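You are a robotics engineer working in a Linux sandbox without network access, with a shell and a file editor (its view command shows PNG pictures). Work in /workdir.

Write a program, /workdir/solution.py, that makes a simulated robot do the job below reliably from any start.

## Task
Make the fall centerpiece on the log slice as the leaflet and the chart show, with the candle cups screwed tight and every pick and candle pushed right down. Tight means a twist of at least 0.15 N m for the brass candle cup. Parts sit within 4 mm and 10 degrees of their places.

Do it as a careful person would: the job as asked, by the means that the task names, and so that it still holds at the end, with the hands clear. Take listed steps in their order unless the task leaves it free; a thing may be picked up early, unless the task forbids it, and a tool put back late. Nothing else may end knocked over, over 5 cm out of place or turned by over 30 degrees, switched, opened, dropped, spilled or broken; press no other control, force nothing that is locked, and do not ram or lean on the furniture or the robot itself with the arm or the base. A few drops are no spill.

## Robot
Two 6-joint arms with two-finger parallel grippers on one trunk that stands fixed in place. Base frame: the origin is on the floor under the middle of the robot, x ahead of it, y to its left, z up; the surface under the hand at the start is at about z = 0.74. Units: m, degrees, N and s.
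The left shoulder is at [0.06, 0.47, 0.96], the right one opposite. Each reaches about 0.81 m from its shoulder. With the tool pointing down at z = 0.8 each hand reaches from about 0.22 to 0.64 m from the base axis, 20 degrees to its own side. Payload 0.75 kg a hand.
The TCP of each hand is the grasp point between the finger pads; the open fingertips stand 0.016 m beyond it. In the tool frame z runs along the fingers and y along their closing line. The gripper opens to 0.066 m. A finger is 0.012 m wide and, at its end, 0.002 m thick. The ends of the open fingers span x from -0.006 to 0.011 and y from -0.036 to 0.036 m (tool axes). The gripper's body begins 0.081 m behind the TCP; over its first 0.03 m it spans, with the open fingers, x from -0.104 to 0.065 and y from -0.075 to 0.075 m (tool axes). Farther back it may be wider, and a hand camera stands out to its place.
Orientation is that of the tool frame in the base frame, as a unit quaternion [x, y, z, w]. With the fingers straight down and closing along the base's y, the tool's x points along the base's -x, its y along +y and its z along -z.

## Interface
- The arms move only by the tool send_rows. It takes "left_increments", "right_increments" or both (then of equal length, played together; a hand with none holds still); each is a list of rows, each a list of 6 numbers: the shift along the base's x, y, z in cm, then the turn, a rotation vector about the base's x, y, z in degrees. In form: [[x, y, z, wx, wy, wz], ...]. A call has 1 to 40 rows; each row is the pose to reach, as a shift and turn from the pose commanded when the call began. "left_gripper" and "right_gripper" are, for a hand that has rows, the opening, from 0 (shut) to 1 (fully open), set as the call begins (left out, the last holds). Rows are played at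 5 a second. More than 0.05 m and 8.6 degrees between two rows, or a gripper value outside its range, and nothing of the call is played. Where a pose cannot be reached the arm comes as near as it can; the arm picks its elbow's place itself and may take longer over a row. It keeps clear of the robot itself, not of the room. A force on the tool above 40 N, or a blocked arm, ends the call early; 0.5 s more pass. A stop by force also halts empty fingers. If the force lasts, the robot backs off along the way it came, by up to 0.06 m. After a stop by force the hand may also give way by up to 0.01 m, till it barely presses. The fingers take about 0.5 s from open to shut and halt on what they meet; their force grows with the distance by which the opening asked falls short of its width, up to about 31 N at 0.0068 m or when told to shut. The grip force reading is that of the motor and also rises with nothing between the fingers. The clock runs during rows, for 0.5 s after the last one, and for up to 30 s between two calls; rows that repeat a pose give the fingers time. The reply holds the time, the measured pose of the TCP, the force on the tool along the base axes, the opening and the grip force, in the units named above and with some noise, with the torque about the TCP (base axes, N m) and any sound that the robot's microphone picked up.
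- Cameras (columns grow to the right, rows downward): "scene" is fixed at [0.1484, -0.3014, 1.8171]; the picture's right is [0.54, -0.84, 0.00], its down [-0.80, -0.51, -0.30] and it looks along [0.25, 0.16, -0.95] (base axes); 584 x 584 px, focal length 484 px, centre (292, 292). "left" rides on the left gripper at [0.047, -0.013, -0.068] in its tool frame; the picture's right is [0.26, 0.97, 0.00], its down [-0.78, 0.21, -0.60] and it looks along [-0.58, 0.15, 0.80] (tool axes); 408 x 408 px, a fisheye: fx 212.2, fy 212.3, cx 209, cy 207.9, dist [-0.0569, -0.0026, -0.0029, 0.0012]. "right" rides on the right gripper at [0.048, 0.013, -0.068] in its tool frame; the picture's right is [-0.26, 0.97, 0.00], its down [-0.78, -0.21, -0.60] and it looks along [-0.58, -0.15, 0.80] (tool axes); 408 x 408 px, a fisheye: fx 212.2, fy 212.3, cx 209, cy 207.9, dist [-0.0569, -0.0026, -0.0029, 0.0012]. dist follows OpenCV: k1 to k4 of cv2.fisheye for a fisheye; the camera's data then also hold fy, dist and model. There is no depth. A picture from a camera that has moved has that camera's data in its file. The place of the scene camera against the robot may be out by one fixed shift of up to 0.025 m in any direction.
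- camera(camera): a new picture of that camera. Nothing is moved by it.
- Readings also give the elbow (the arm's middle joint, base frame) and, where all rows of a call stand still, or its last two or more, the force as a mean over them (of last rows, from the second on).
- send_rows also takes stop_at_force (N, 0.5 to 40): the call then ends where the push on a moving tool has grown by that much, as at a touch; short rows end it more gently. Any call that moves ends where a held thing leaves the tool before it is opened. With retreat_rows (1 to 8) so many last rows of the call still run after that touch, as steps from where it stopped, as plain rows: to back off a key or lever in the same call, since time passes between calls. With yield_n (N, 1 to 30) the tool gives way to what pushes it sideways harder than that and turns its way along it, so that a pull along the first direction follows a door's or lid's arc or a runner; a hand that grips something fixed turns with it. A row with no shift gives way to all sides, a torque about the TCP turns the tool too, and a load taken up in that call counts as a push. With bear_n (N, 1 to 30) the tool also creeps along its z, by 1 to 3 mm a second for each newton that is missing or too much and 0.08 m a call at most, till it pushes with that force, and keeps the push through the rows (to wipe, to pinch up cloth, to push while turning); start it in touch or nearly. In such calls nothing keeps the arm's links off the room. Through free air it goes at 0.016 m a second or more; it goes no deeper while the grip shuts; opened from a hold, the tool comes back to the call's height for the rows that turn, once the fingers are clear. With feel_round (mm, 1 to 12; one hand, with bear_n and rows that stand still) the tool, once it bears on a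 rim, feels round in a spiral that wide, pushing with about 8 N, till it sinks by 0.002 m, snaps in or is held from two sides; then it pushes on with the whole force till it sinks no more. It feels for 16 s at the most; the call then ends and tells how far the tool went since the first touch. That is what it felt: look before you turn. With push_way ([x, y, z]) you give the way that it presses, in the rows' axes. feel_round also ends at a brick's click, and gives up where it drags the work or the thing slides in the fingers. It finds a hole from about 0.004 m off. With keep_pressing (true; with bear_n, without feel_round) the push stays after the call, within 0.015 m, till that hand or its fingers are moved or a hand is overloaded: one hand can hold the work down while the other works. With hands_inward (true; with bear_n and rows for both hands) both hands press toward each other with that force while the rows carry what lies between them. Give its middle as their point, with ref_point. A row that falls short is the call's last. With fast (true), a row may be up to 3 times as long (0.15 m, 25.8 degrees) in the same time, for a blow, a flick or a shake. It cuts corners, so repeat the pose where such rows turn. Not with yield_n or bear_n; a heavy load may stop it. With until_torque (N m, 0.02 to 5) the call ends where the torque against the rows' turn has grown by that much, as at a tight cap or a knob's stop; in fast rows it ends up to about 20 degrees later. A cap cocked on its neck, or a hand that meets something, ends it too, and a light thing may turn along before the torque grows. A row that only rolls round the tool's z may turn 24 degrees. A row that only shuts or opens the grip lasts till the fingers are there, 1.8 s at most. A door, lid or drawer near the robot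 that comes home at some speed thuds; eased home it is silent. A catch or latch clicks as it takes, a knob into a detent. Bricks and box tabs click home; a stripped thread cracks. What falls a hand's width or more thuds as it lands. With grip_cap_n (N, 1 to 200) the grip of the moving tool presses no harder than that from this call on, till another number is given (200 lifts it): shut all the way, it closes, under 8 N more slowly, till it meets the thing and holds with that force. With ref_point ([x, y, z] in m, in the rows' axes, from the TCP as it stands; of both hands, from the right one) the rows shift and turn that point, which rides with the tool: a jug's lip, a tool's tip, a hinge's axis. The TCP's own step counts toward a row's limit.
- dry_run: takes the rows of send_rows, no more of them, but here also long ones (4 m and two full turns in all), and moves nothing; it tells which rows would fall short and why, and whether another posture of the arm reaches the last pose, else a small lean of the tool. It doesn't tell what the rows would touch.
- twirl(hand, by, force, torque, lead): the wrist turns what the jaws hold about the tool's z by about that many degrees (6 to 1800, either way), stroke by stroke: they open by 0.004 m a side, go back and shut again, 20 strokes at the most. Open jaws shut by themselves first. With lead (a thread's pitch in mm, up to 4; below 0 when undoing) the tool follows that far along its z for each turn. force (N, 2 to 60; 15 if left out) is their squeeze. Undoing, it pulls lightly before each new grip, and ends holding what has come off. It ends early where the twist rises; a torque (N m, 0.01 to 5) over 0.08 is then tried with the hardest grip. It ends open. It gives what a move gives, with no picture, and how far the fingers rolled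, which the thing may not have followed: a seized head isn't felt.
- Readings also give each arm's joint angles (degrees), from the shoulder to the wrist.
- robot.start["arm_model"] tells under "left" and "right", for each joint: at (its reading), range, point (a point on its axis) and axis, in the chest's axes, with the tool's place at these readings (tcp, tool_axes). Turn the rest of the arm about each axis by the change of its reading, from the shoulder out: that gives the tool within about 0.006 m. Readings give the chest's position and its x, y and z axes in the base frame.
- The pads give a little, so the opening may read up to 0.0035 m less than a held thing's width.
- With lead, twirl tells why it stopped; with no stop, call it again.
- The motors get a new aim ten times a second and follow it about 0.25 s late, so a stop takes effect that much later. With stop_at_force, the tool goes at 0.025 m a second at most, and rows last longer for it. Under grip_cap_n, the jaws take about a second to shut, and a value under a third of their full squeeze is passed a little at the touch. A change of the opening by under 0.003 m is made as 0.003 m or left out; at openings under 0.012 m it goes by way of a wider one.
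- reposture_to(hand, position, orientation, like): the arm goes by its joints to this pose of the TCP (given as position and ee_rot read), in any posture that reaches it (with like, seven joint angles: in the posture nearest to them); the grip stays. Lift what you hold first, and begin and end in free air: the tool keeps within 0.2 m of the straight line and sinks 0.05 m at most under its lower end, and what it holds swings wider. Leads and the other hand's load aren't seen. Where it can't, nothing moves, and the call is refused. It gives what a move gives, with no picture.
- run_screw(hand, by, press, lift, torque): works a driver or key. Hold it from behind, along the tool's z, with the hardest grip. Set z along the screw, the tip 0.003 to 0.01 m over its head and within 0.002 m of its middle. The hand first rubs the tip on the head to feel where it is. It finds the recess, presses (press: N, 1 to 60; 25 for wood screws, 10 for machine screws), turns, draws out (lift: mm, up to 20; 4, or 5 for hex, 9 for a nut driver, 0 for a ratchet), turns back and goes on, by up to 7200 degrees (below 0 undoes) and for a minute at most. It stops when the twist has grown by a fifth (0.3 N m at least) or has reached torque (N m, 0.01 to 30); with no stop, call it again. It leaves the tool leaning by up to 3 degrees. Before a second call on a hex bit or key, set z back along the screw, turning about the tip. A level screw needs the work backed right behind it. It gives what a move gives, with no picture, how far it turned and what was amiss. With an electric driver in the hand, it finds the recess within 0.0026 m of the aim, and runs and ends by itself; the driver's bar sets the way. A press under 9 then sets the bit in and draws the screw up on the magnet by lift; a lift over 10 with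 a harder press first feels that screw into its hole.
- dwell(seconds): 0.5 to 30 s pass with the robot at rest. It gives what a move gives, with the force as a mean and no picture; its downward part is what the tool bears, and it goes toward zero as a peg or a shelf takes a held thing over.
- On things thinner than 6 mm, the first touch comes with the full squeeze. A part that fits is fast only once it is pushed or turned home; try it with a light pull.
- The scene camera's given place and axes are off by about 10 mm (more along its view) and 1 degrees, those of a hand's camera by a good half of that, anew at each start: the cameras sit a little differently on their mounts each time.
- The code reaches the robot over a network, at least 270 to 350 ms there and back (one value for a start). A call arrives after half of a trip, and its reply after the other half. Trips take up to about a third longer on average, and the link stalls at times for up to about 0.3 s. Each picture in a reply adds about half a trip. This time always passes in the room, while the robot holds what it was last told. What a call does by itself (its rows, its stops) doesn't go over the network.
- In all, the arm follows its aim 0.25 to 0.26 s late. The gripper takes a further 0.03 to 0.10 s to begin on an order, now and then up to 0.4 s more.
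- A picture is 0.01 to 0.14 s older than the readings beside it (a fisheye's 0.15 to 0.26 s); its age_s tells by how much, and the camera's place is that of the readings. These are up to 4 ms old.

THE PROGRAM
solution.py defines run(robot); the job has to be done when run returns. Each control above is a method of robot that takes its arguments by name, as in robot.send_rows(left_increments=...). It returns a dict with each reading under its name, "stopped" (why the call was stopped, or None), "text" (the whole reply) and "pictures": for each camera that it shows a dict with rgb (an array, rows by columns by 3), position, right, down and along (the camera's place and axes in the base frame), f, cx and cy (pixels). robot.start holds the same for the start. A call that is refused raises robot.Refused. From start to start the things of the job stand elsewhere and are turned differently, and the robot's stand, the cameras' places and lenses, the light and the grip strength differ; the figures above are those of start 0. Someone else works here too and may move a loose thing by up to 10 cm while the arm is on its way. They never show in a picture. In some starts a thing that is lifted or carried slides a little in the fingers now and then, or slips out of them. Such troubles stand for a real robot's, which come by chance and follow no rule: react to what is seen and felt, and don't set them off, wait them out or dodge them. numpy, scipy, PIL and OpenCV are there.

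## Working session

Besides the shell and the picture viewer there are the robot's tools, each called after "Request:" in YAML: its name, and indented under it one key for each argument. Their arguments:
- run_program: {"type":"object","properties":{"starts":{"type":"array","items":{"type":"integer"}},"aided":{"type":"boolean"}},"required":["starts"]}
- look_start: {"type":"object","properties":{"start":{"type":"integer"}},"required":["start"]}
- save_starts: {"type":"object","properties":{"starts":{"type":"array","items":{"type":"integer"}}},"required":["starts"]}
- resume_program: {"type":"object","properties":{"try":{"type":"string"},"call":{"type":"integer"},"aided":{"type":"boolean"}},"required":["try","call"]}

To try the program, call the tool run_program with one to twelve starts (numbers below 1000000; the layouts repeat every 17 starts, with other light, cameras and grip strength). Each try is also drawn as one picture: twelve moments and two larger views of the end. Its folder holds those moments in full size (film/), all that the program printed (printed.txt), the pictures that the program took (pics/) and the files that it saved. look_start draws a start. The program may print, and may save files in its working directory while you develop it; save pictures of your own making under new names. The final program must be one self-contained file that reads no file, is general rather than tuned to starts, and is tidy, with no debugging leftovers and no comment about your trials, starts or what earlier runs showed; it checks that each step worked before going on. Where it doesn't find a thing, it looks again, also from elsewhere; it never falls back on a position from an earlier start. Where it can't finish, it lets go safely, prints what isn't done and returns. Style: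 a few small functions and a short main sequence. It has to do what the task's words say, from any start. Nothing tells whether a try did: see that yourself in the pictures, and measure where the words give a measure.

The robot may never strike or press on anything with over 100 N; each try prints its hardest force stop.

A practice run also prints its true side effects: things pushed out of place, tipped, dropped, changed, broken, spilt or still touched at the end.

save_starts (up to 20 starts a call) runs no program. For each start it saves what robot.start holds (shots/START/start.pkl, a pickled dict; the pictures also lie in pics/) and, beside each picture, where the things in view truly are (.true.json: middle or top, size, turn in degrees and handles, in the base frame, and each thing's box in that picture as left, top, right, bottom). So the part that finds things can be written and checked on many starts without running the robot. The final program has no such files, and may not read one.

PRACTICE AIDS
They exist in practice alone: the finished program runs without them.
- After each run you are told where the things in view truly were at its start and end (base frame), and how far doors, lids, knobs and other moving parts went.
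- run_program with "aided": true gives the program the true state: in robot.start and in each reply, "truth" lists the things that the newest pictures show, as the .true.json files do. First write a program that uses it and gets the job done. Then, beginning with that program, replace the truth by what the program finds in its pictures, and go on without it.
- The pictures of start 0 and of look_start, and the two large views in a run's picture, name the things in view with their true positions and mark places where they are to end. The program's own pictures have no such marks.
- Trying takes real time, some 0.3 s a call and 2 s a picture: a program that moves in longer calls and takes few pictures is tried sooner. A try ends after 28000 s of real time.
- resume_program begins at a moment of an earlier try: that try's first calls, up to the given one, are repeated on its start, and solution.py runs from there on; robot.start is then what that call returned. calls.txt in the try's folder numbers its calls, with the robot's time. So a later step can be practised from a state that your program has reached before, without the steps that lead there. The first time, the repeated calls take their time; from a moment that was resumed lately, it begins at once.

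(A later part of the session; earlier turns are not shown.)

```bash
cd /workdir && wc -l src/*.py && cat src/a_geometry.py src/b_arm.py
```

```text
  193 src/a_geometry.py
  174 src/b_arm.py
  176 src/c_log.py
   80 src/d_parts.py
  199 src/e_vision.py
   71 src/f_survey.py
  202 src/g_plan.py
  138 src/h_handle.py
   88 src/i_regrip.py
  157 src/j_insert.py
   94 src/k_main.py
 1572 total
"""Makes the fall centerpiece on the log slice."""
from functools import lru_cache

import cv2
import numpy as np
from scipy import ndimage
from scipy.optimize import least_squares
from scipy.spatial.distance import cdist
from scipy.spatial.transform import Rotation

TABLE_Z = 0.74
RACK_Z = 0.768
LOG_Z = 0.772
LOG_RADIUS = 0.15
UP = np.array([0.0, 0.0, 1.0])
STATION = np.array([0.33, 0.0, 1.04])  # where the hands meet


class Trouble(Exception):
    """A step did not work."""


# ---------------------------------------------------------------- geometry

def unit(v):
    v = np.asarray(v, float)
    return v / (np.linalg.norm(v, axis=-1, keepdims=True) + 1e-12)


def norm(v):
    return np.linalg.norm(v, axis=-1)


def angle(a, b):
    """Degrees between two directions."""
    return np.degrees(np.arccos(np.clip(np.sum(unit(a) * unit(b), -1), -1, 1)))


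def turn(vector):
    return cv2.Rodrigues(np.array(vector, float))[0]


def turn_vector(R):
    return cv2.Rodrigues(np.ascontiguousarray(R))[0].ravel()


def rot_y(a):
    c, s = np.cos(a), np.sin(a)
    return np.array([[c, 0, s], [0, 1, 0], [-s, 0, c]])


def rot_z(a):
    c, s = np.cos(a), np.sin(a)
    return np.array([[c, -s, 0], [s, c, 0], [0, 0, 1]])


def pose(p, R=np.eye(3)):
    T = np.eye(4)
    T[:3, :3], T[:3, 3] = R, p
    return T


def pose6(v):
    return pose(v[:3], turn(v[3:6]))


def inverse(T):
    return pose(-T[:3, :3].T @ T[:3, 3], T[:3, :3].T)


def apply(T, points):
    return np.asarray(points) @ T[:3, :3].T + T[:3, 3]


def shifted(T, by):
    return pose(T[:3, 3] + by, T[:3, :3])


def backed(T, by):
    return T @ pose([0, 0, -by])


def align(a, b):
    """The smallest turn that takes direction a to direction b."""
    return turn(unit(np.cross(a, b)) * np.radians(angle(a, b)))


def hand_turn(heading, lean=0.0):
    """Tool axes: fingers down, then leant by `lean` toward `heading`, the camera's way of looking."""
    return rot_z(np.radians(heading)) @ rot_y(np.radians(180 - lean))


def heading_of(v):
    return np.degrees(np.arctan2(v[1], v[0]))


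def level(heading):
    return np.array([np.cos(np.radians(heading)), np.sin(np.radians(heading)), 0.0])


def across(axis):
    """Two unit vectors square to the axis."""
    u = unit(np.cross(axis, UP if abs(axis[2]) < 0.9 else [1, 0, 0]))
    return u, np.cross(axis, u)


def ring(radius, degrees):
    """Points of the log's frame at these angles from the sign's slot."""
    a = np.radians(degrees)
    return -radius * np.c_[np.cos(a), np.sin(a), 0 * a]


HOLE_ANGLES = 32 + 26.9 * np.arange(6)
HOLES = ring(0.12, np.r_[0, HOLE_ANGLES, -HOLE_ANGLES])
STUDS = ring(0.042, [60, 180, -60])


# -------------------------------------------------------------- kinematics

SIDE = {"left": 1, "right": -1}
LINKS = np.array([[0, 0, 0], [0.05955, 0, 0.3], [0, 0, 0.2], [0, 0, 0.1], [0, 0, 0.1047], [0, 0, 0.0951]])
JOINT_TURNS = (rot_z, rot_y, rot_y, rot_z, rot_y, rot_z)
JOINT_LOW = np.radians([-170, -100, 30, -120, 14, -168])
JOINT_HIGH = np.radians([170, 67, 160, 120, 120, 168])
JOINT_PLAY = np.radians([0.25, 0.52, 0.32, 0.07, 0.1, 0.18])
STIFFNESS = np.array([73, 235, 280, 40, 87, 8.0])
MOUNTS = {"left": [0.0486, -0.0135, -0.0676, -0.5433, -0.4165, 1.264],
          "right": [0.0479, 0.0126, -0.0672, -0.4486, -0.5817, 1.7588]}


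def shoulder(hand):
    return np.array([0.06, 0.47 * SIDE[hand], 0.96])


def chain(hand, q):
    """The places of the joints, and the tool's pose."""
    R, points = np.eye(3), [shoulder(hand)]
    for joint, link, a in zip(JOINT_TURNS, LINKS, q):
        R = R @ joint(a)
        points.append(points[-1] + R @ link)
    return np.array(points), pose(points[-1], R)


def forward(hand, q):
    return chain(hand, q)[1]


def backward(hand, T):
    """Joint angles for a tool pose, elbow up; None beyond reach."""
    w = T[:3, 3] - 0.1998 * T[:3, 2] - shoulder(hand)
    upper, fore, bend = np.hypot(0.05955, 0.3), 0.3, np.arctan2(0.05955, 0.3)
    c = (w @ w - upper ** 2 - fore ** 2) / (2 * upper * fore)
    if abs(c) > 1:
        return None
    e = np.arccos(c)
    q1 = np.arctan2(w[1], w[0])
    q2 = np.arctan2(np.hypot(w[0], w[1]), w[2]) - np.arctan2(fore * np.sin(e), upper + fore * c) - bend
    M = (rot_z(q1) @ rot_y(q2 + e + bend)).T @ T[:3, :3]
    return np.array([q1, q2, e + bend, np.arctan2(M[1, 2], M[0, 2]),
                     np.arccos(np.clip(M[2, 2], -1, 1)), np.arctan2(M[2, 1], -M[2, 0])])


def reach(hand, T):
    """Joint angles for a pose that lies well within the joints' ranges, else None."""
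    q = backward(hand, T)
    return q if q is not None and (q > JOINT_LOW).all() and (q < JOINT_HIGH).all() else None


def joint_error(q, model):
    """True less read joint angles: fixed offsets, and a part that goes with the weight on each joint."""
    up = (rot_y(q[1] + q[2]) @ rot_z(q[3]) @ rot_y(q[4]))[2]
    fore = np.sin(q[1] + q[2])
    loads = [0, np.sin(q[1]), fore, fore * np.sin(q[3]) * np.sin(q[4]), up[0], 0]
    return model[:6] + model[12:18] * loads


def jacobian(hand, q, point):
    """How a point that rides on the tool, and the tool's turn, follow the joints (6 by 6)."""
    places, R, columns = chain(hand, q)[0], np.eye(3), []
    for joint, place, a in zip(JOINT_TURNS, places, q):
        axis = R[:, 1 if joint is rot_y else 2]
        columns.append(np.r_[np.cross(axis, point - place), axis])
        R = R @ joint(a)
    return np.array(columns).T


def sag(hand, q):
    """How far the joints have to be aimed beyond these angles to bear the arm's weight."""
    places, tool = chain(hand, q)
    upper = jacobian(hand, q, places[2])[2] * (np.arange(6) < 2)
    return (5.0 * upper + 6.6 * jacobian(hand, q, apply(tool, [0, 0, -0.13]))[2]) / STIFFNESS


# ------------------------------------------------------- arms and cameras

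class View:
    """A picture from a hand's camera, and where the camera truly was."""

    def __init__(self, arm, picture):
        self.arm, self.q, self.rgb = arm, arm.q, picture["rgb"]
        self.hands = [(arm.other.tool, arm.other.width)]
        self.focal = np.array([picture["f"], picture["fy"]])
        self.centre = np.array([picture["cx"], picture["cy"]])
        self.dist = np.array(picture["dist"])
        u, _, v = np.linalg.svd(np.array([picture["right"], picture["down"], picture["along"]]).T)
        self.told = inverse(forward(arm.hand, arm.q)) @ pose(picture["position"], u @ v)
        self.tool, self.T = self.poses(arm.model)
        self.hands.append((self.tool, arm.width))

    def poses(self, model):
        """Where the tool and the camera were by this model of the arm's errors."""
        mount = pose6(MOUNTS[self.arm.hand])
        tool = forward(self.arm.hand, self.q + joint_error(self.q, model)) @ self.told @ inverse(mount)
        return tool, tool @ pose6(model[6:12]) @ mount

    def stretch(self, t):
        k, t2 = self.dist, t * t
        return 1 + t2 * (k[0] + t2 * (k[1] + t2 * (k[2] + t2 * k[3])))

    def project(self, points, T=None):
        p = apply(inverse(self.T if T is None else T), points)
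        r = np.hypot(p[..., 0], p[..., 1]) + 1e-12
        t = np.minimum(np.arctan2(r, p[..., 2]), 1.5)
        return p[..., :2] * (t * self.stretch(t) / r)[..., None] * self.focal + self.centre

    def rays(self, pixels):
        x = (np.asarray(pixels, float) - self.centre) / self.focal
        t = bent = norm(x) + 1e-12
        for _ in range(10):
            t = np.minimum(bent / self.stretch(t), 1.5)
        return np.concatenate([x * (np.sin(t) / bent)[..., None], np.cos(t)[..., None]], -1) @ self.T[:3, :3].T

    def on_level(self, pixels, z):
        d = self.rays(pixels)
        return self.T[:3, 3] + d * ((z - self.T[2, 3]) / np.minimum(d[..., 2], -1e-3))[..., None]


class Arm:
    """One arm, moved by its true pose: `model` holds the errors of its joints and of its camera's mount."""

    USUAL = np.r_[np.zeros(12), np.radians([0, 0.35, 0.1, 0.6, 0.65, 0])]
    SPREAD = np.r_[np.radians([2, 1.5, 1, 3, 3, 3]), [0.01] * 3, np.radians([0.5] * 3),
                   np.radians([0.001, 0.15, 0.2, 0.15, 0.15, 0.001])]

    def __init__(self, robot, hand):
        self.robot, self.hand = robot, hand
        self.model = self.USUAL.copy()
        self.other = None
        self.white = np.full(3, 120.0)
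        self.read(robot.start)
        self.aim = self.at_rest

    def read(self, reply):
        self.reply = reply
        self.q = np.radians(np.delete(reply[self.hand + "_joint angles"], 2))
        self.q[[0, 3, 5]] *= -SIDE[self.hand]
        told = pose(reply[self.hand + "_position"], Rotation.from_quat(reply[self.hand + "_ee_rot"]).as_matrix())
        finer = backward(self.hand, told)
        if finer is not None and np.abs(finer - self.q).max() < 0.02:
            self.q = finer
        self.width = reply[self.hand + "_gripper_width"]
        self.force = np.array(reply[self.hand + "_force"])

    @property
    def joints(self):
        return self.q + joint_error(self.q, self.model)

    @property
    def tool(self):
        return forward(self.hand, self.joints)

    @property
    def at_rest(self):
        """The joints' aims that keep the arm where it is."""
        return self.q + sag(self.hand, self.q)

    @property
    def camera_mount(self):
        return pose6(self.model[6:12]) @ pose6(MOUNTS[self.hand])

    def play(self, aims, opening=None, **options):
        """Aims the joints at these angles, one set a row. False if the arm was stopped or fell short."""
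        if opening is not None:
            options[self.hand + "_gripper"] = float(np.clip(opening / 0.066, 0, 1))
        for first in range(0, len(aims), 40):
            start = forward(self.hand, self.aim)
            rows = [np.r_[100 * (T[:3, 3] - start[:3, 3]), np.degrees(turn_vector(T[:3, :3] @ start[:3, :3].T))].tolist()
                    for T in (forward(self.hand, q) for q in aims[first:first + 40])]
            reply = self.robot.send_rows(**{self.hand + "_increments": rows}, **options)
            self.read(reply)
            self.other.read(reply)
            self.aim = aims[first:first + 40][-1]
            if "out of reach" in reply["text"]: note("OUT OF REACH", extra(reply))
            if reply["stopped"] or "out of reach" in reply["text"]:
                self.aim = self.at_rest
                return False
        return True

    def look(self):
        return View(self, self.robot.camera(camera=self.hand)["pictures"][self.hand])

    def follow(self, path, rest=1, **options):
        """Takes the joints from the first of these true angles through the rest, each aimed ahead by its
        friction. False if the arm was stopped."""
        path = np.array([q - joint_error(q, self.model) for q in path])
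        slack, aims = np.clip(self.aim - self.at_rest, -JOINT_PLAY - 0.008, JOINT_PLAY + 0.008), [self.aim]
        for q, step, left in zip(path[1:], np.diff(path, axis=0), path[-1] - path):
            way = np.sign(np.where(np.abs(step) > 0.002, step, left * (np.abs(left) > 0.6 * JOINT_PLAY)))
            slack = np.where((way != 0) & (slack * way < JOINT_PLAY), JOINT_PLAY * way, slack)
            aim = q + sag(self.hand, q) + slack
            change = inverse(forward(self.hand, aims[-1])) @ forward(self.hand, aim)
            count = int(max(norm(change[:3, 3]) / 0.035, norm(turn_vector(change[:3, :3])) / 0.125)) + 1
            aims += list(np.linspace(aims[-1], aim, count + 1)[1:])
        return self.play(aims[1:] + aims[-1:] * rest, **options)

    def swing(self, q, **options):
        """Moves by the joints, in free air."""
        start = self.joints
        poses = [forward(self.hand, start + s * (q - start)) for s in np.linspace(0, 1, 11)]
        need = max(max(norm(b[:3, 3] - a[:3, 3]) / 0.024, norm(turn_vector(b[:3, :3] @ a[:3, :3].T)) / 0.085)
                   for a, b in zip(poses, poses[1:]))
        self.aim = np.clip(self.aim, self.at_rest - JOINT_PLAY - 0.012, self.at_rest + JOINT_PLAY + 0.012)
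        return self.follow([start + s * (q - start) for s in eased(int(10 * need) + 2)], **options)

    def line(self, T, step=0.012, **options):
        """Moves the tool along a straight line."""
        start = self.tool
        shift, twist = T[:3, 3] - start[:3, 3], turn_vector(T[:3, :3] @ start[:3, :3].T)
        count = int(max(norm(shift) / step, norm(twist) / 0.08)) + 1
        path = [backward(self.hand, pose(start[:3, 3] + s * shift, turn(s * twist) @ start[:3, :3])) for s in eased(count)]
        if any(q is None for q in path):
            raise Trouble("the way is out of reach")
        return self.follow(path, **options)

    def nudge(self, change, rest=2):
        """Changes the joints' aims by a little."""
        return self.play([self.aim + change / 2] + [self.aim + change] * rest)

    def steer(self, point, goal, down=0.0, push=0.0):
        """Joint change that brings a point of the tool over the goal, chiefly by the wrist, which has little
        friction, takes it `down` by so much and adds so many newtons of push."""
        place = apply(self.tool, point)
        J = jacobian(self.hand, self.joints, place)
        freedom = np.array([0.15, 0.02, 0.02, 1, 1, 0.01])
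        aside = freedom * (J[:2].T @ np.linalg.solve(J[:2] * freedom @ J[:2].T, 0.6 * (goal - place)[:2]))
        sink = J.T @ np.linalg.solve(J @ J.T + np.diag([1e-6] * 3 + [1e-2] * 3), [0, 0, -down, 0, 0, 0])
        return aside + sink - J[2] * push / STIFFNESS

    def lower(self, point, goal, force=5.0):
        """Lets a point of the tool straight down to the goal; stops where it meets something. Gives its height."""
        for _ in range(40):
            height = apply(self.tool, point)[2]
            off = norm((apply(self.tool, point) - goal)[:2])
            if self.force[2] > force or height < goal[2] + 0.0005:
                break
            self.nudge(self.steer(point, goal, min(height - goal[2] + 0.0005, 0.0008 if off > 0.0012 else 0.0025)))
        return apply(self.tool, point)[2]

    def grip(self, opening, force=200):
        """Opens or shuts the fingers; gives the opening that they come to."""
        self.play([self.aim] * 3, opening=opening, grip_cap_n=force)
        return self.width


def eased(count):
    s = np.linspace(0, 1, count + 1)
    return 0.5 * s + 0.25 * (1 - np.cos(np.pi * s))
```

```bash
cd /workdir && cat src/c_log.py src/d_parts.py
```

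```text
# ---------------------------------------------- the log, and calibration on it

def dark_spots(rgb):
    """Middles of the small dark spots that have bare wood all round them."""
    rgb = rgb.astype(np.float32)
    grey = rgb @ np.float32([0.5, 0.4, 0.1])
    ground = cv2.morphologyEx(cv2.GaussianBlur(grey, (0, 0), 0.7), cv2.MORPH_CLOSE, disc(11))
    count, labels, stats, _ = cv2.connectedComponentsWithStats(((grey < 0.7 * ground) & (ground > 45)).astype(np.uint8))
    spots = []
    for i in range(1, count):
        x, y, w, h, area = stats[i]
        if area < 3 or max(w, h) > 44 or min(x, y) < 4 or max(x + w, y + h) > len(grey) - 4:
            continue
        box = np.s_[y - 4:y + h + 4, x - 4:x + w + 4]
        spot = (labels[box] == i).astype(np.uint8)
        near, wider, widest = (cv2.dilate(spot, np.ones((n, n), np.uint8)) > 0 for n in (3, 5, 7))
        rim, rim_grey = rgb[box][widest & ~wider], grey[box][widest & ~wider]
        wood = (rim[:, 0] > 1.15 * rim[:, 2]) & (rim[:, 1] > 0.66 * rim[:, 0]) & (rim_grey > 0.7 * np.median(rim_grey))
        weight = np.clip(0.85 - grey[box] / (np.median(rim_grey) + 1), 0, 0.6) * near
        if wood.mean() > 0.95 and weight.max() > 0.2:
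            rows, columns = np.mgrid[box]
            spots.append([np.average(columns, weights=weight), np.average(rows, weights=weight)])
    return np.array(spots).reshape(-1, 2)


def disc(radius):
    return cv2.getStructuringElement(cv2.MORPH_ELLIPSE, (2 * radius + 1, 2 * radius + 1))


def match_holes(view, spots, log, gates=(12, 6, 2), stiffness=(10, 3)):
    """Pairs spots with the log's holes, from a rough pose: the pose, the holes' numbers, their pixels."""
    x, weights = np.zeros(6), np.repeat(stiffness, 3)
    for gate in gates:
        gaps = norm(view.project(apply(log @ pose6(x), HOLES))[:, None] - spots[None])
        holes = np.flatnonzero(gaps.min(1, initial=1e3) < gate)
        if len(holes) < 3:
            return log, holes[:0], spots[:0]
        seen = spots[gaps[holes].argmin(1)]
        x = least_squares(lambda x: np.r_[(view.project(apply(log @ pose6(x), HOLES[holes])) - seen).ravel(),
                                          x * weights], x, loss="soft_l1", f_scale=0.5).x
    good = norm(view.project(apply(log @ pose6(x), HOLES[holes])) - seen) < 0.8
    return log @ pose6(x), holes[good], seen[good]


def search_log(view, roughly=None):
    """Finds the ring of holes anywhere in a picture; `roughly`, a pose of the log, narrows its turn."""
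    spots = dark_spots(view.rgb)
    places = view.on_level(spots, LOG_Z)
    guesses = []
    for a in places:
        for b in places:
            half = norm(b - a) / 2
            if 0.04 < half < 0.118:
                centre = (a + b) / 2 + np.cross(UP, unit(b - a)) * np.sqrt(0.12 ** 2 - half ** 2)
                guesses.append((np.maximum(0, 1 - np.abs(norm(places - centre) - 0.12) / 0.015).sum(), centre, a))
    best = (None, [], [])
    for _, centre, spot in sorted(guesses, key=lambda g: -g[0])[:3]:
        for hole in HOLES:
            R = rot_z(np.radians(heading_of(spot - centre) - heading_of(hole)))
            if roughly is None or angle(R[:, 0], roughly[:3, 0]) < 14:
                best = max(best, match_holes(view, spots, pose(centre, R), (16, 8, 3, 2)), key=lambda m: len(m[1]))
    return best


def camera_pose(arm, target, heading, lean, roll, distance, sight=(-0.33, 0, 0.94)):
    """The tool's pose from which its camera sees the target along `sight`, a direction in the tool's axes."""
    R = turn(level(heading) * np.radians(roll)) @ hand_turn(heading, lean)
    return pose(target - R @ (unit(sight) * distance + arm.camera_mount[:3, 3]), R)


def within_reach(arm, T, lowest):
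    """Joint angles for this pose, lifted and drawn toward the shoulder as far as need be."""
    T = shifted(T, UP * max(0, lowest - T[2, 3]))
    for _ in range(40):
        q = reach(arm.hand, T)
        if q is not None:
            return q
        T = shifted(T, 0.01 * unit(shoulder(arm.hand) - T[:3, 3]) * [1, 1, 0])
    return None


def park(arm):
    """Draws the arm back to its own side."""
    home = backward(arm.hand, pose([0.30, 0.47 * SIDE[arm.hand], 1.05], hand_turn(0)))
    risen = within_reach(arm, arm.tool, 0.97)
    if arm.tool[2, 3] < 0.96 and risen is not None:
        arm.line(forward(arm.hand, risen), step=0.02)
    if np.abs(home - arm.joints).max() > 0.05:
        arm.swing(home)


def at_station(arm, roll, point=np.zeros(3)):
    """The pose in which a hand points at the other, its last joint at `roll`, with a point of it at the station."""
    R = hand_turn(-90 * SIDE[arm.hand], 55)
    if roll is not None:
        R = R @ rot_z(np.radians(roll) - backward(arm.hand, pose(STATION, R))[5])
    return pose(STATION - R @ point, R)


def flat(log):
    return pose(np.r_[log[:2, 3], LOG_Z], rot_z(np.radians(heading_of(log[:3, 0]))))


def find_log(arm):
    """Looks about for the log's ring of holes, then squarely at it; gives the log's rough pose."""
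    for x, y in ((0.42, -0.08), (0.42, 0.05), (0.42, -0.22), (0.30, -0.08), (0.54, -0.08)):
        target = np.array([x, y, LOG_Z])
        for distance in (0.36, 0.28, 0.32):
            outward = heading_of(target - shoulder(arm.hand))
            arm.swing(within_reach(arm, camera_pose(arm, target, outward, 10, 0, distance), 0.95), rest=3)
            log, holes, _ = search_log(arm.look())
            if len(holes) >= 11 and 0 in holes:
                return flat(log)
            if len(holes) < 5:
                break
            target = flat(log)[:3, 3]
    raise Trouble("the log slice is not to be seen")


CALIBRATION_POSES = (
    (0, 0, 0, 0.26), (0, 30, 0, 0.30), (40, 25, 15, 0.24), (80, 0, 25, 0.22), (115, -20, 0, 0.25),
    (70, -25, -15, 0.30), (30, -20, 0, 0.22), (0, 5, -30, 0.24), (0, 35, 0, 0.22), (0, 5, 30, 0.24),
    (-30, -20, 0, 0.32), (-70, -25, 15, 0.22), (-115, -20, 0, 0.28), (-80, 0, -25, 0.24), (-40, 25, -15, 0.22),
    (0, 15, 0, 0.36))


def sight_log(arm, log):
    """Looks at the log in many postures; gives (view, holes, pixels) for each."""
    sightings = []
    outward = heading_of(log[:3, 3] - shoulder(arm.hand))
    poses = [camera_pose(arm, log[:3, 3], outward + heading, *rest) for heading, *rest in CALIBRATION_POSES]
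    for T in poses + [at_station(arm, roll) for roll in (165, 115, 65, -65, -115, -165)]:
        q = within_reach(arm, T, 0.93)
        if q is not None:
            arm.swing(q, rest=3)
            view = arm.look()
            _, holes, pixels = search_log(view, log)
            if len(holes) >= 6:
                sightings.append((view, holes, pixels))
    if len(sightings) < 8:
        raise Trouble("the %s camera saw too little of the log" % arm.hand)
    return sightings


def fit_arms(arms, sightings, log):
    """Fits both arms' errors and the log's place to the sightings; gives the log's pose and each one's misfit."""
    def unpack(x):
        models = {arm: Arm.USUAL + Arm.SPREAD * m for arm, m in zip(arms, x[3:].reshape(2, -1))}
        return models, log @ pose([0.05 * x[0], 0.05 * x[1], 0], rot_z(0.2 * x[2]))

    def misfits(x):
        models, place = unpack(x)
        return [(view.project(apply(place, HOLES[holes]), view.poses(models[view.arm])[1]) - pixels).ravel()
                for view, holes, pixels in sightings]

    x = np.r_[0, 0, 0, np.concatenate([(arm.model - Arm.USUAL) / Arm.SPREAD for arm in arms])]
    for loss in ("soft_l1", "cauchy"):
        x = least_squares(lambda x: np.concatenate(misfits(x) + [0.7 * x]), x, loss=loss, max_nfev=40).x
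    models, place = unpack(x)
    for arm in arms:
        arm.model = models[arm]
    return place, np.array([np.std(m) for m in misfits(x)])


def calibrate(arms):
    """Learns each arm's errors from its pictures of the log's holes; gives the log's pose."""
    sightings, log = [], None
    for arm in arms:
        park(arm.other)
        log = find_log(arm) if log is None else log
        sightings += sight_log(arm, log)
    log, misfits = fit_arms(arms, sightings, log)
    note("calibration", misfits.round(2), log[:3, 3], heading_of(log[:3, 0]), [arm.model for arm in arms])
    if np.median(misfits) > 0.8:
        raise Trouble("the arms could not be calibrated")
    return log
# ------------------------------------------------------------------- parts
# A part's frame lies where it is gripped; its z points to the end that goes into the hole.

def solid(*rings):
    """Points on a solid of revolution, from (z, radius) in mm."""
    a = np.radians(np.arange(0, 360, 22.5))
    return np.vstack([np.c_[r * np.cos(a), r * np.sin(a), z + 0 * a] for z, r in rings]) / 1000


def block(x, y, z):
    """The corners of a box, from its spans in mm."""
    return np.stack(np.meshgrid(x, y, z), -1).reshape(-1, 3) / 1000


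class Kind:
    """A sort of part: its head's colour and shape, how far its tip lies, its foot's colour and shape."""

    def __init__(self, name, count, colour, head, tip, squeeze, foot=None, foot_colour="green"):
        self.name, self.count, self.colour, self.head, self.squeeze = name, count, colour, head, squeeze
        self.tip = np.array([0, 0, tip / 1000])
        self.radius = norm(head[:, :2]).max()
        self.is_pick = foot is None
        self.foot = solid((tip - 22, 2), (tip, 2)) if foot is None else foot
        self.foot_colour = foot_colour
        self.body = np.vstack([self.head, self.foot])
        self.push = {"candle": 16, "candle cup": 4}.get(name, 9)


ROSE_HEAD = solid((-13, 12), (-4, 23), (4, 22), (11, 8))
PUMPKIN = Kind("pumpkin", 4, "orange", solid((-15, 11), (-9, 19), (0, 21), (9, 19), (15, 11)), 40, 25)
RED_ROSE = Kind("red rose", 2, "red", ROSE_HEAD, 42, 14)
WHITE_ROSE = Kind("white rose", 2, "white", ROSE_HEAD, 42, 14)
HYDRANGEA = Kind("hydrangea", 2, "green", solid((-20, 7), (-12, 18), (0, 22), (12, 18), (19, 7)), 47, 14)
CONE = Kind("pine cone", 2, "brown", solid((-27, 5), (-12, 17), (5, 21), (18, 11)), 49, 25)
SIGN = Kind("sign", 1, "slate", block((-29, 29), (-3, 3), (-17.5, 17.5)), 43.5, 30,
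            block((-8, 8), (-1.3, 1.3), (17.5, 43.5)), "wood")
CUP = Kind("candle cup", 3, "gold", solid((-10, 14.5), (23, 13.5)), 23, 30, solid((13, 13.5), (23, 13.5)), "gold")
CANDLE = Kind("candle", 3, "gold", solid((-29, 1.5), (-15, 9.5), (50, 9.5)), 79, 25, solid((20, 9.7), (79, 9.7)), "gold")
KINDS = (CUP, SIGN, PUMPKIN, RED_ROSE, WHITE_ROSE, HYDRANGEA, CONE, CANDLE)  # in the leaflet's order


class Part:
    """A part at its pose T; or in an arm's hand, at the pose `hold` in the tool's frame."""

    def __init__(self, kind, T, likeness):
        self.kind, self.T, self.likeness = kind, T, likeness
        self.seat = self.arm = self.hold = None

    @property
    def centre(self):
        return self.T[:3, 3]

    @property
    def axis(self):
        return self.T[:3, 2]

    @property
    def tilt(self):
        return angle(self.axis, -UP)


def distance_to(shape, T, points):
    """How far points lie outside a solid, taken as a drum (or a slab) with rounded edges."""
    p = np.abs(apply(inverse(T), points) - [0, 0, (shape[:, 2].max() + shape[:, 2].min()) / 2])
    (length, radius), height = shape[:, :2].max(0), np.ptp(shape[:, 2]) / 2
    edge = 0.7 * min(radius, height) * (len(shape) > 32)
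    a = np.hypot(np.maximum(p[..., 0] - length + radius, 0), p[..., 1]) - radius + edge
    b = p[..., 2] - height + edge
    return np.hypot(np.maximum(a, 0), np.maximum(b, 0)) + np.minimum(np.maximum(a, b), 0) - edge


def pointed(T, axis):
    """The pose, turned so that its z lies along the axis."""
    return pose(T[:3, 3], align(T[:3, 2], axis + 1e-6) @ T[:3, :3])


def directions(count):
    """Unit vectors spread evenly over the sphere."""
    z, a = np.linspace(-1, 1, count), 2.39996 * np.arange(count)
    return np.c_[np.sqrt(1 - z * z) * np.cos(a), np.sqrt(1 - z * z) * np.sin(a), z]
```

```bash
cd /workdir && cat src/e_vision.py src/f_survey.py
```

```text
# ------------------------------------------------------------------ seeing

ANY = (-9, 9)
COLOURS = {  # share of red, share of green, brightness against the table's, roughness
    "orange": ((0.48, 1), (0.283, 0.343), (0.35, 9), ANY),
    "red": ((0.40, 1), (0, 0.277), ANY, ANY),
    "green": ((0, 0.385), (0.362, 1), ANY, ANY),
    "brown": ((0.385, 0.495), (0.287, 0.347), (-9, 0.48), ANY),
    "gold": ((0.42, 1), (0.354, 1), ANY, ANY),
    "wood": ((0.365, 0.46), (0.32, 0.37), (0.5, 9), ANY),
    "slate": ((0, 0.36), (0, 0.357), (-9, 0.52), ANY),
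    "hollow": ((0.36, 1), ANY, (-9, 0.47), ANY),
    "white": ((0, 0.355), (0, 0.357), (0.55, 9), (0.016, 9)),
}
COLOUR_BLUR = np.float32([0.02, 0.015, 0.13, 0.016])
FINGER = ((14, 10, 4), (0, 12, 12), (-20, 20, 22), (-40, 28, 30), (-75, 30, 32))  # z, half width, thickness in mm


def blur(image, sigma):
    return cv2.GaussianBlur(image, (0, 0), sigma)


def table_grey(views):
    """What the table's grey looks like in these pictures."""
    c = np.vstack([view.rgb[clear_pixels(view) > 0][::23] for view in views]) + 1.0
    return np.median(c[(c.max(1) < 1.35 * c.min(1)) & (c.mean(1) > 70)], 0)


def clear_pixels(view):
    """1 where neither the lens's edge nor a finger of either hand is in the way."""
    size = len(view.rgb)
    clear = cv2.circle(np.zeros((size, size), np.uint8), (size // 2, size // 2), int(0.49 * size), 1, -1)
    clear[int(0.87 * size):] = 0
    for tool, width in view.hands:
        for side in (-1, 1):
            inner = 500 * width - 1.5
            cuts = [block(np.linspace(-x, x, 5), side * (inner + np.linspace(0, t, 3)), z) for z, x, t in FINGER]
            for a, b in zip(cuts, cuts[1:]):
                points = apply(tool, np.vstack([a, b]))
                if angle(points.mean(0) - view.T[:3, 3], view.T[:3, 2]) < 75:
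                    cv2.fillConvexPoly(clear, cv2.convexHull(view.project(points).astype(np.int32)), 0)
    return clear.astype(np.float32)


@lru_cache(maxsize=34)
def tones(view):
    """For each pixel: the four measures of COLOURS, and whether it is clear."""
    c = (blur(view.rgb.astype(np.float32), 0.7) + 2) / np.float32(view.arm.white)
    total = c.sum(2)
    red, green, light = c[..., 0] / total, c[..., 1] / total, np.log(total)
    grey = cv2.erode(np.float32((red < 0.355) & (green < 0.357) & (total > 1.4)), disc(2))
    smooth = blur(light * grey, 2) / (blur(grey, 2) + 1e-3)
    rough = blur(np.abs(light - smooth) * grey, 2.5) / (blur(grey, 2.5) + 0.1)
    return np.dstack([red, green, total / 3, rough]), clear_pixels(view)


def share(values, colour):
    """How far these tones are of the colour, from 0 to 1."""
    low, high = np.float32(COLOURS[colour]).T
    return np.clip(np.minimum(values - low, high - values) / COLOUR_BLUR + 0.5, 0, 1).prod(-1)


def sample(image, view, points):
    pixels = view.project(points).astype(np.float32)
    return cv2.remap(image, pixels.reshape(len(pixels), -1, 2), None, cv2.INTER_LINEAR).reshape(
        pixels.shape[:-1] + image.shape[2:])


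class Patch:
    """What a view shows round a point, on a plane square to the line of sight; all in the frame `frame`."""

    def __init__(self, view, point, half, frame=np.eye(4), count=44):
        self.eye = apply(inverse(frame), view.T[:3, 3])
        self.distance = norm(point - self.eye)
        self.axes = np.array([*across(unit(point - self.eye)), unit(point - self.eye)])
        self.half, self.count, self.step = half, count, 2 * half / (count - 1)
        self.grid = np.stack(np.meshgrid(*[np.linspace(-half, half, count)] * 2), -1).reshape(-1, 2)
        points = apply(frame, point + self.grid @ self.axes[:2])
        self.tones, self.clear = (sample(image, view, points) for image in tones(view))

    def coloured(self, colour):
        """Each sample's share of a colour; the sign's letters and a cup's hollow are filled in."""
        values = share(self.tones, colour)
        if colour in ("slate", "gold"):
            square = values.reshape(self.count, -1)
            values = cv2.morphologyEx(square, cv2.MORPH_CLOSE, disc(round(0.008 / self.step))).ravel()
        return values

    def leave_out(self, background, colours):
        """Leaves out the samples that are as in the background and of these colours there."""
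        unchanged = norm((self.tones - background.tones)[:, :3] / COLOUR_BLUR[:3]) < 1.5
        for colour in colours:
            self.clear[unchanged & (share(background.tones, colour) > 0.2)] = 0

    def flat(self, points):
        p = (points - self.eye) @ self.axes.T
        return p[..., :2] * self.distance / p[..., 2:]

    def outside(self, points):
        """How far each sample lies outside the outline of a convex solid."""
        flat = self.flat(points)
        hull = flat[cv2.convexHull(np.float32(flat), returnPoints=False)[:, 0]]
        normals = unit((np.roll(hull, -1, 0) - hull)[:, ::-1] * [1, -1])
        return (self.grid @ normals.T - np.sum(hull * normals, 1)).max(1)

    def at(self, values, points):
        """Samples' values where these points show."""
        where = (self.flat(points) + self.half) / self.step
        return ndimage.map_coordinates(values.reshape(self.count, -1), np.moveaxis(where[..., ::-1], -1, 0), order=1)


def fit_solids(patches, pieces, T, turns=(0, 0, 0), edges=(0.004, 0.0012), shift=0.01, slack=0):
    """Moves a part till its outlines match the patches. Pieces are (colour, solid, solid whose outline doesn't
    count); `turns` and `shift` tell how far its pose may be out, `slack` how far all pictures may be out sideways.
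    Gives the pose and the likeness, from 0 to 1."""
    seen = np.concatenate([patch.coloured(colour) for colour, _, _ in pieces for patch in patches])
    clear = np.concatenate([patch.clear for patch in patches] * len(pieces)) > 0.5
    scale = np.r_[np.ones(3) * shift, np.radians(turns), slack]
    free = np.eye(7)[scale > 0] * scale

    def outside(x, which=1):
        x = x @ free
        return np.concatenate([np.ones(len(patch.grid)) if piece[which] is None else
                               patch.outside(apply(T @ pose6(x), piece[which]) + x[6] * patch.axes[0])
                               for piece in pieces for patch in patches])

    x = np.zeros(len(free))
    for edge in edges:
        used = clear & (outside(x) < 0.004 + 2 * edge) & (outside(x, 2) > 0.002)
        x = least_squares(lambda x: np.r_[(np.clip(0.5 - outside(x) / (2 * edge), 0, 1) - seen)[used], x],
                          x, max_nfev=8, xtol=1e-2, ftol=1e-3, x_scale=1.0).x
    inner, outer = used & (outside(x) < -0.0005), used & (outside(x) > 0.0015)
    if slack: note("   slack %.1f mm" % (1000 * (x @ free)[6]))
    return T @ pose6(x @ free), seen[inner].sum() / (inner.sum() + 5) - seen[outer].sum() / (outer.sum() + 5)


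def stem_direction(patches, kind, centre, ways):
    """Of these directions, the one along which a pick's stem shows best, and how well, from 0 to 1."""
    points = centre + ways[:, None] * (kind.tip[2] - np.array([0.016, 0.011, 0.006]))[:, None]
    found, tried = 0, 1
    for patch in patches:
        free = patch.clear * (norm(patch.grid - patch.flat(centre)) > (kind.radius + 0.002 if kind is HYDRANGEA else 0))
        free *= 1 - share(patch.tones, kind.colour) * (kind is not HYDRANGEA and kind is not WHITE_ROSE)
        found = found + patch.at(share(patch.tones, "green") * free, points).sum(1)
        tried = tried + patch.at(free, points).sum(1)
    score = found / (tried + 0.5 * len(patches))
    return unit(np.maximum(score - 0.7 * score.max(), 0) @ ways + 1e-9 * ways[0]), score.max()


def good_views(views, point, count):
    """The views that show a point best: near, and from different sides."""
    def worth(view):
        pixel = view.project(point)
        shown = norm(pixel - view.centre) < 185 and tones(view)[1][int(pixel[1]), int(pixel[0])]
        return shown * (1.5 - 0.01 * max(0, angle(point - view.T[:3, 3], -UP) - 40)) / norm(point - view.T[:3, 3])
    return [view for view in sorted(views, key=worth, reverse=True)[:count] if worth(view) > 0]


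def locate_pick(kind, views, point):
    head = [(kind.colour, kind.head, None)]
    patches = [Patch(view, point, 0.05, count=36) for view in views]
    T, likeness = fit_solids(patches, head, pose(point, hand_turn(90)), edges=(0.006, 0.002))
    if likeness < 0.4:
        return Part(kind, T, likeness)
    patches = [Patch(view, T[:3, 3], 0.048, count=56) for view in views]
    way, shown = stem_direction(patches, kind, T[:3, 3], directions(1500))
    if shown < 0.25:
        return Part(kind, T, likeness - 0.3 * (T[2, 3] < TABLE_Z + 0.02))
    both = head + [("green", kind.foot, kind.head)]
    T, _ = fit_solids(patches, both, pointed(T, way), (30, 30, 0), (0.003, 0.0015))
    return Part(kind, T, fit_solids(patches, head, T, edges=(0.002,))[1])


def lettering(patches, T, side):
    """How much chalk shows on one face of the sign."""
    face = apply(T, block(np.linspace(-14, 14, 9), 3 * side, np.linspace(-6, 12, 7)))
    facing = [patch for patch in patches if side * unit(patch.eye - T[:3, 3]) @ T[:3, 1] > 0.25]
    return np.mean([1 - patch.at(share(patch.tones, "slate"), face) for patch in facing]) if facing else 0


def locate(kind, views, point):
    """Fits a part of this kind near the point, however it stands or lies. None if fewer than two views show it."""
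    views = good_views(views, point, 6)
    if len(views) < 2:
        return None
    if kind.is_pick:
        return locate_pick(kind, views, point)
    patches = [Patch(view, point, 0.085 if kind is CANDLE else 0.05) for view in views]
    head = [(kind.colour, kind.head, solid((50, 12), (79, 12)) if kind is CANDLE else None)]
    part = Part(kind, *fit_solids(patches, head, pose(point, hand_turn(90)), (0, 0, 40 * (kind is SIGN))))
    if kind is CUP:
        floor = min((TABLE_Z, LOG_Z + 0.002), key=lambda z: abs(z + kind.tip[2] - part.centre[2]))
        standing = shifted(part.T, (floor + kind.tip[2] - part.centre[2]) * UP)
        part.T, part.likeness = fit_solids(patches, head, standing, shift=(0.01, 0.01, 0))
    if kind is SIGN:
        front, back = (lettering(patches, part.T, side) for side in (1, -1))
        part.T = part.T @ pose([0, 0, 0], rot_z(np.pi * (back > front + 0.1)))
        part.likeness -= 0.3 * (max(front, back) < 0.15)
    return part
# ------------------------------------------------------------------ survey

def sweep(arm, log):
    """Pictures of the table on this arm's side of the log, from a grid of places above it."""
    views, side = [], SIDE[arm.hand]
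    for row, y in enumerate((0.10, 0.23, 0.36, 0.49)):
        for x in (-0.18, -0.07, 0.04, 0.15)[::(-1) ** row]:
            target = np.r_[log[:2, 3] + [x, y * side], TABLE_Z]
            outward = target - shoulder(arm.hand)
            lean = np.clip(90 * (norm(outward[:2]) - 0.38), -12, 25)
            q = within_reach(arm, camera_pose(arm, target, heading_of(outward), lean, 0, 0.33, (-0.15, 0, 1)), 1.0)
            if q is not None:
                arm.swing(q, rest=3)
                views.append(arm.look())
    arm.white = table_grey(views)
    return views


def pile_up(views, layers, corner, shape, step):
    """Sums, at a lattice of points, the images that `layers` makes of each view."""
    axes = [c + s * np.arange(n) for c, n, s in zip(corner, shape, step)]
    total = np.zeros(shape + layers(views[0]).shape[2:], np.float32)
    for view in views:
        i, j = (np.flatnonzero(np.abs(axes[k] - view.T[k, 3]) < 0.33) for k in (0, 1))
        if len(i) and len(j):
            points = np.stack(np.meshgrid(axes[0][i], axes[1][j], axes[2], indexing="ij"), -1)
            total[i[0]:i[-1] + 1, j[0]:j[-1] + 1] += sample(layers(view), view, points)
    return total


def spot_parts(views, log, kind):
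    """The parts of a kind that these views show, the likeliest first."""
    def layers(view):
        values, clear = tones(view)
        return np.dstack([share(values, kind.colour) * clear, clear])

    corner, step = np.r_[0.14, log[1, 3] - 0.68, 0.746], np.array([0.005, 0.005, 0.012])
    total = pile_up(views, layers, corner, (int((log[0, 3] + 0.1) / 0.005), 272, 10), step)
    coloured, size = total[..., 0] / (total[..., 1] + 0.7), 1.8 if kind.is_pick else 1.0
    blob = ndimage.gaussian_filter(coloured, (size, size, 0.5)) - ndimage.gaussian_filter(coloured, (5, 5, 0.5))
    peaks = np.argwhere((blob == ndimage.maximum_filter(blob, (7, 7, 19))) & (blob > 0.2))
    peaks = sorted(peaks, key=lambda p: -blob[tuple(p)])[:kind.count + 5]
    found = [part for part in (locate(kind, views, corner + step * p) for p in peaks) if part]
    for part in found:
        x, _, z = part.centre
        on_the_chart = x > log[0, 3] + 0.17 + 0.58 * (z - TABLE_Z)
        too_high = z > LOG_Z + 0.01 + kind.tip[2] * np.cos(np.radians(min(part.tilt, 50)))
        too_low = min(z, apply(part.T, kind.tip)[2] + 0.022) < TABLE_Z
        part.likeness -= 0.45 * (on_the_chart or too_high or too_low or x < 0.17)
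    parts = []
    for part in sorted(found, key=lambda part: -part.likeness):
        if part.likeness > 0.5 and all(norm(part.centre - p.centre) > 0.025 for p in parts):
            parts.append(part)
    return parts


def relief(views, log):
    """Heights of whatever stands on the table, from where the views' patterns agree: (corner, step, heights)."""
    def layers(view):
        light = np.log(view.rgb.mean(2, dtype=np.float32) + 10)
        clear = cv2.erode(tones(view)[1], disc(4))
        pattern = np.tanh((blur(light, 1.8) - blur(light, 4.5)) / 0.03) * clear
        return np.dstack([pattern, pattern ** 2, clear])

    corner, step = np.r_[0.14, log[1, 3] - 0.75, TABLE_Z], 0.005
    total, squares, count = np.moveaxis(pile_up(views, layers, corner, (120, 300, 22), [step] * 3), -1, 0)
    pairs = np.maximum(count - 1, 0)
    agreement = (ndimage.gaussian_filter(total ** 2 - squares, 1.3)
                 / (ndimage.gaussian_filter((squares + 0.15 * count) * pairs, 1.3) + 3))
    heights = ndimage.median_filter(agreement.argmax(2) * (agreement.max(2) > 0.3), 3)
    return corner, step, TABLE_Z + step * heights
```

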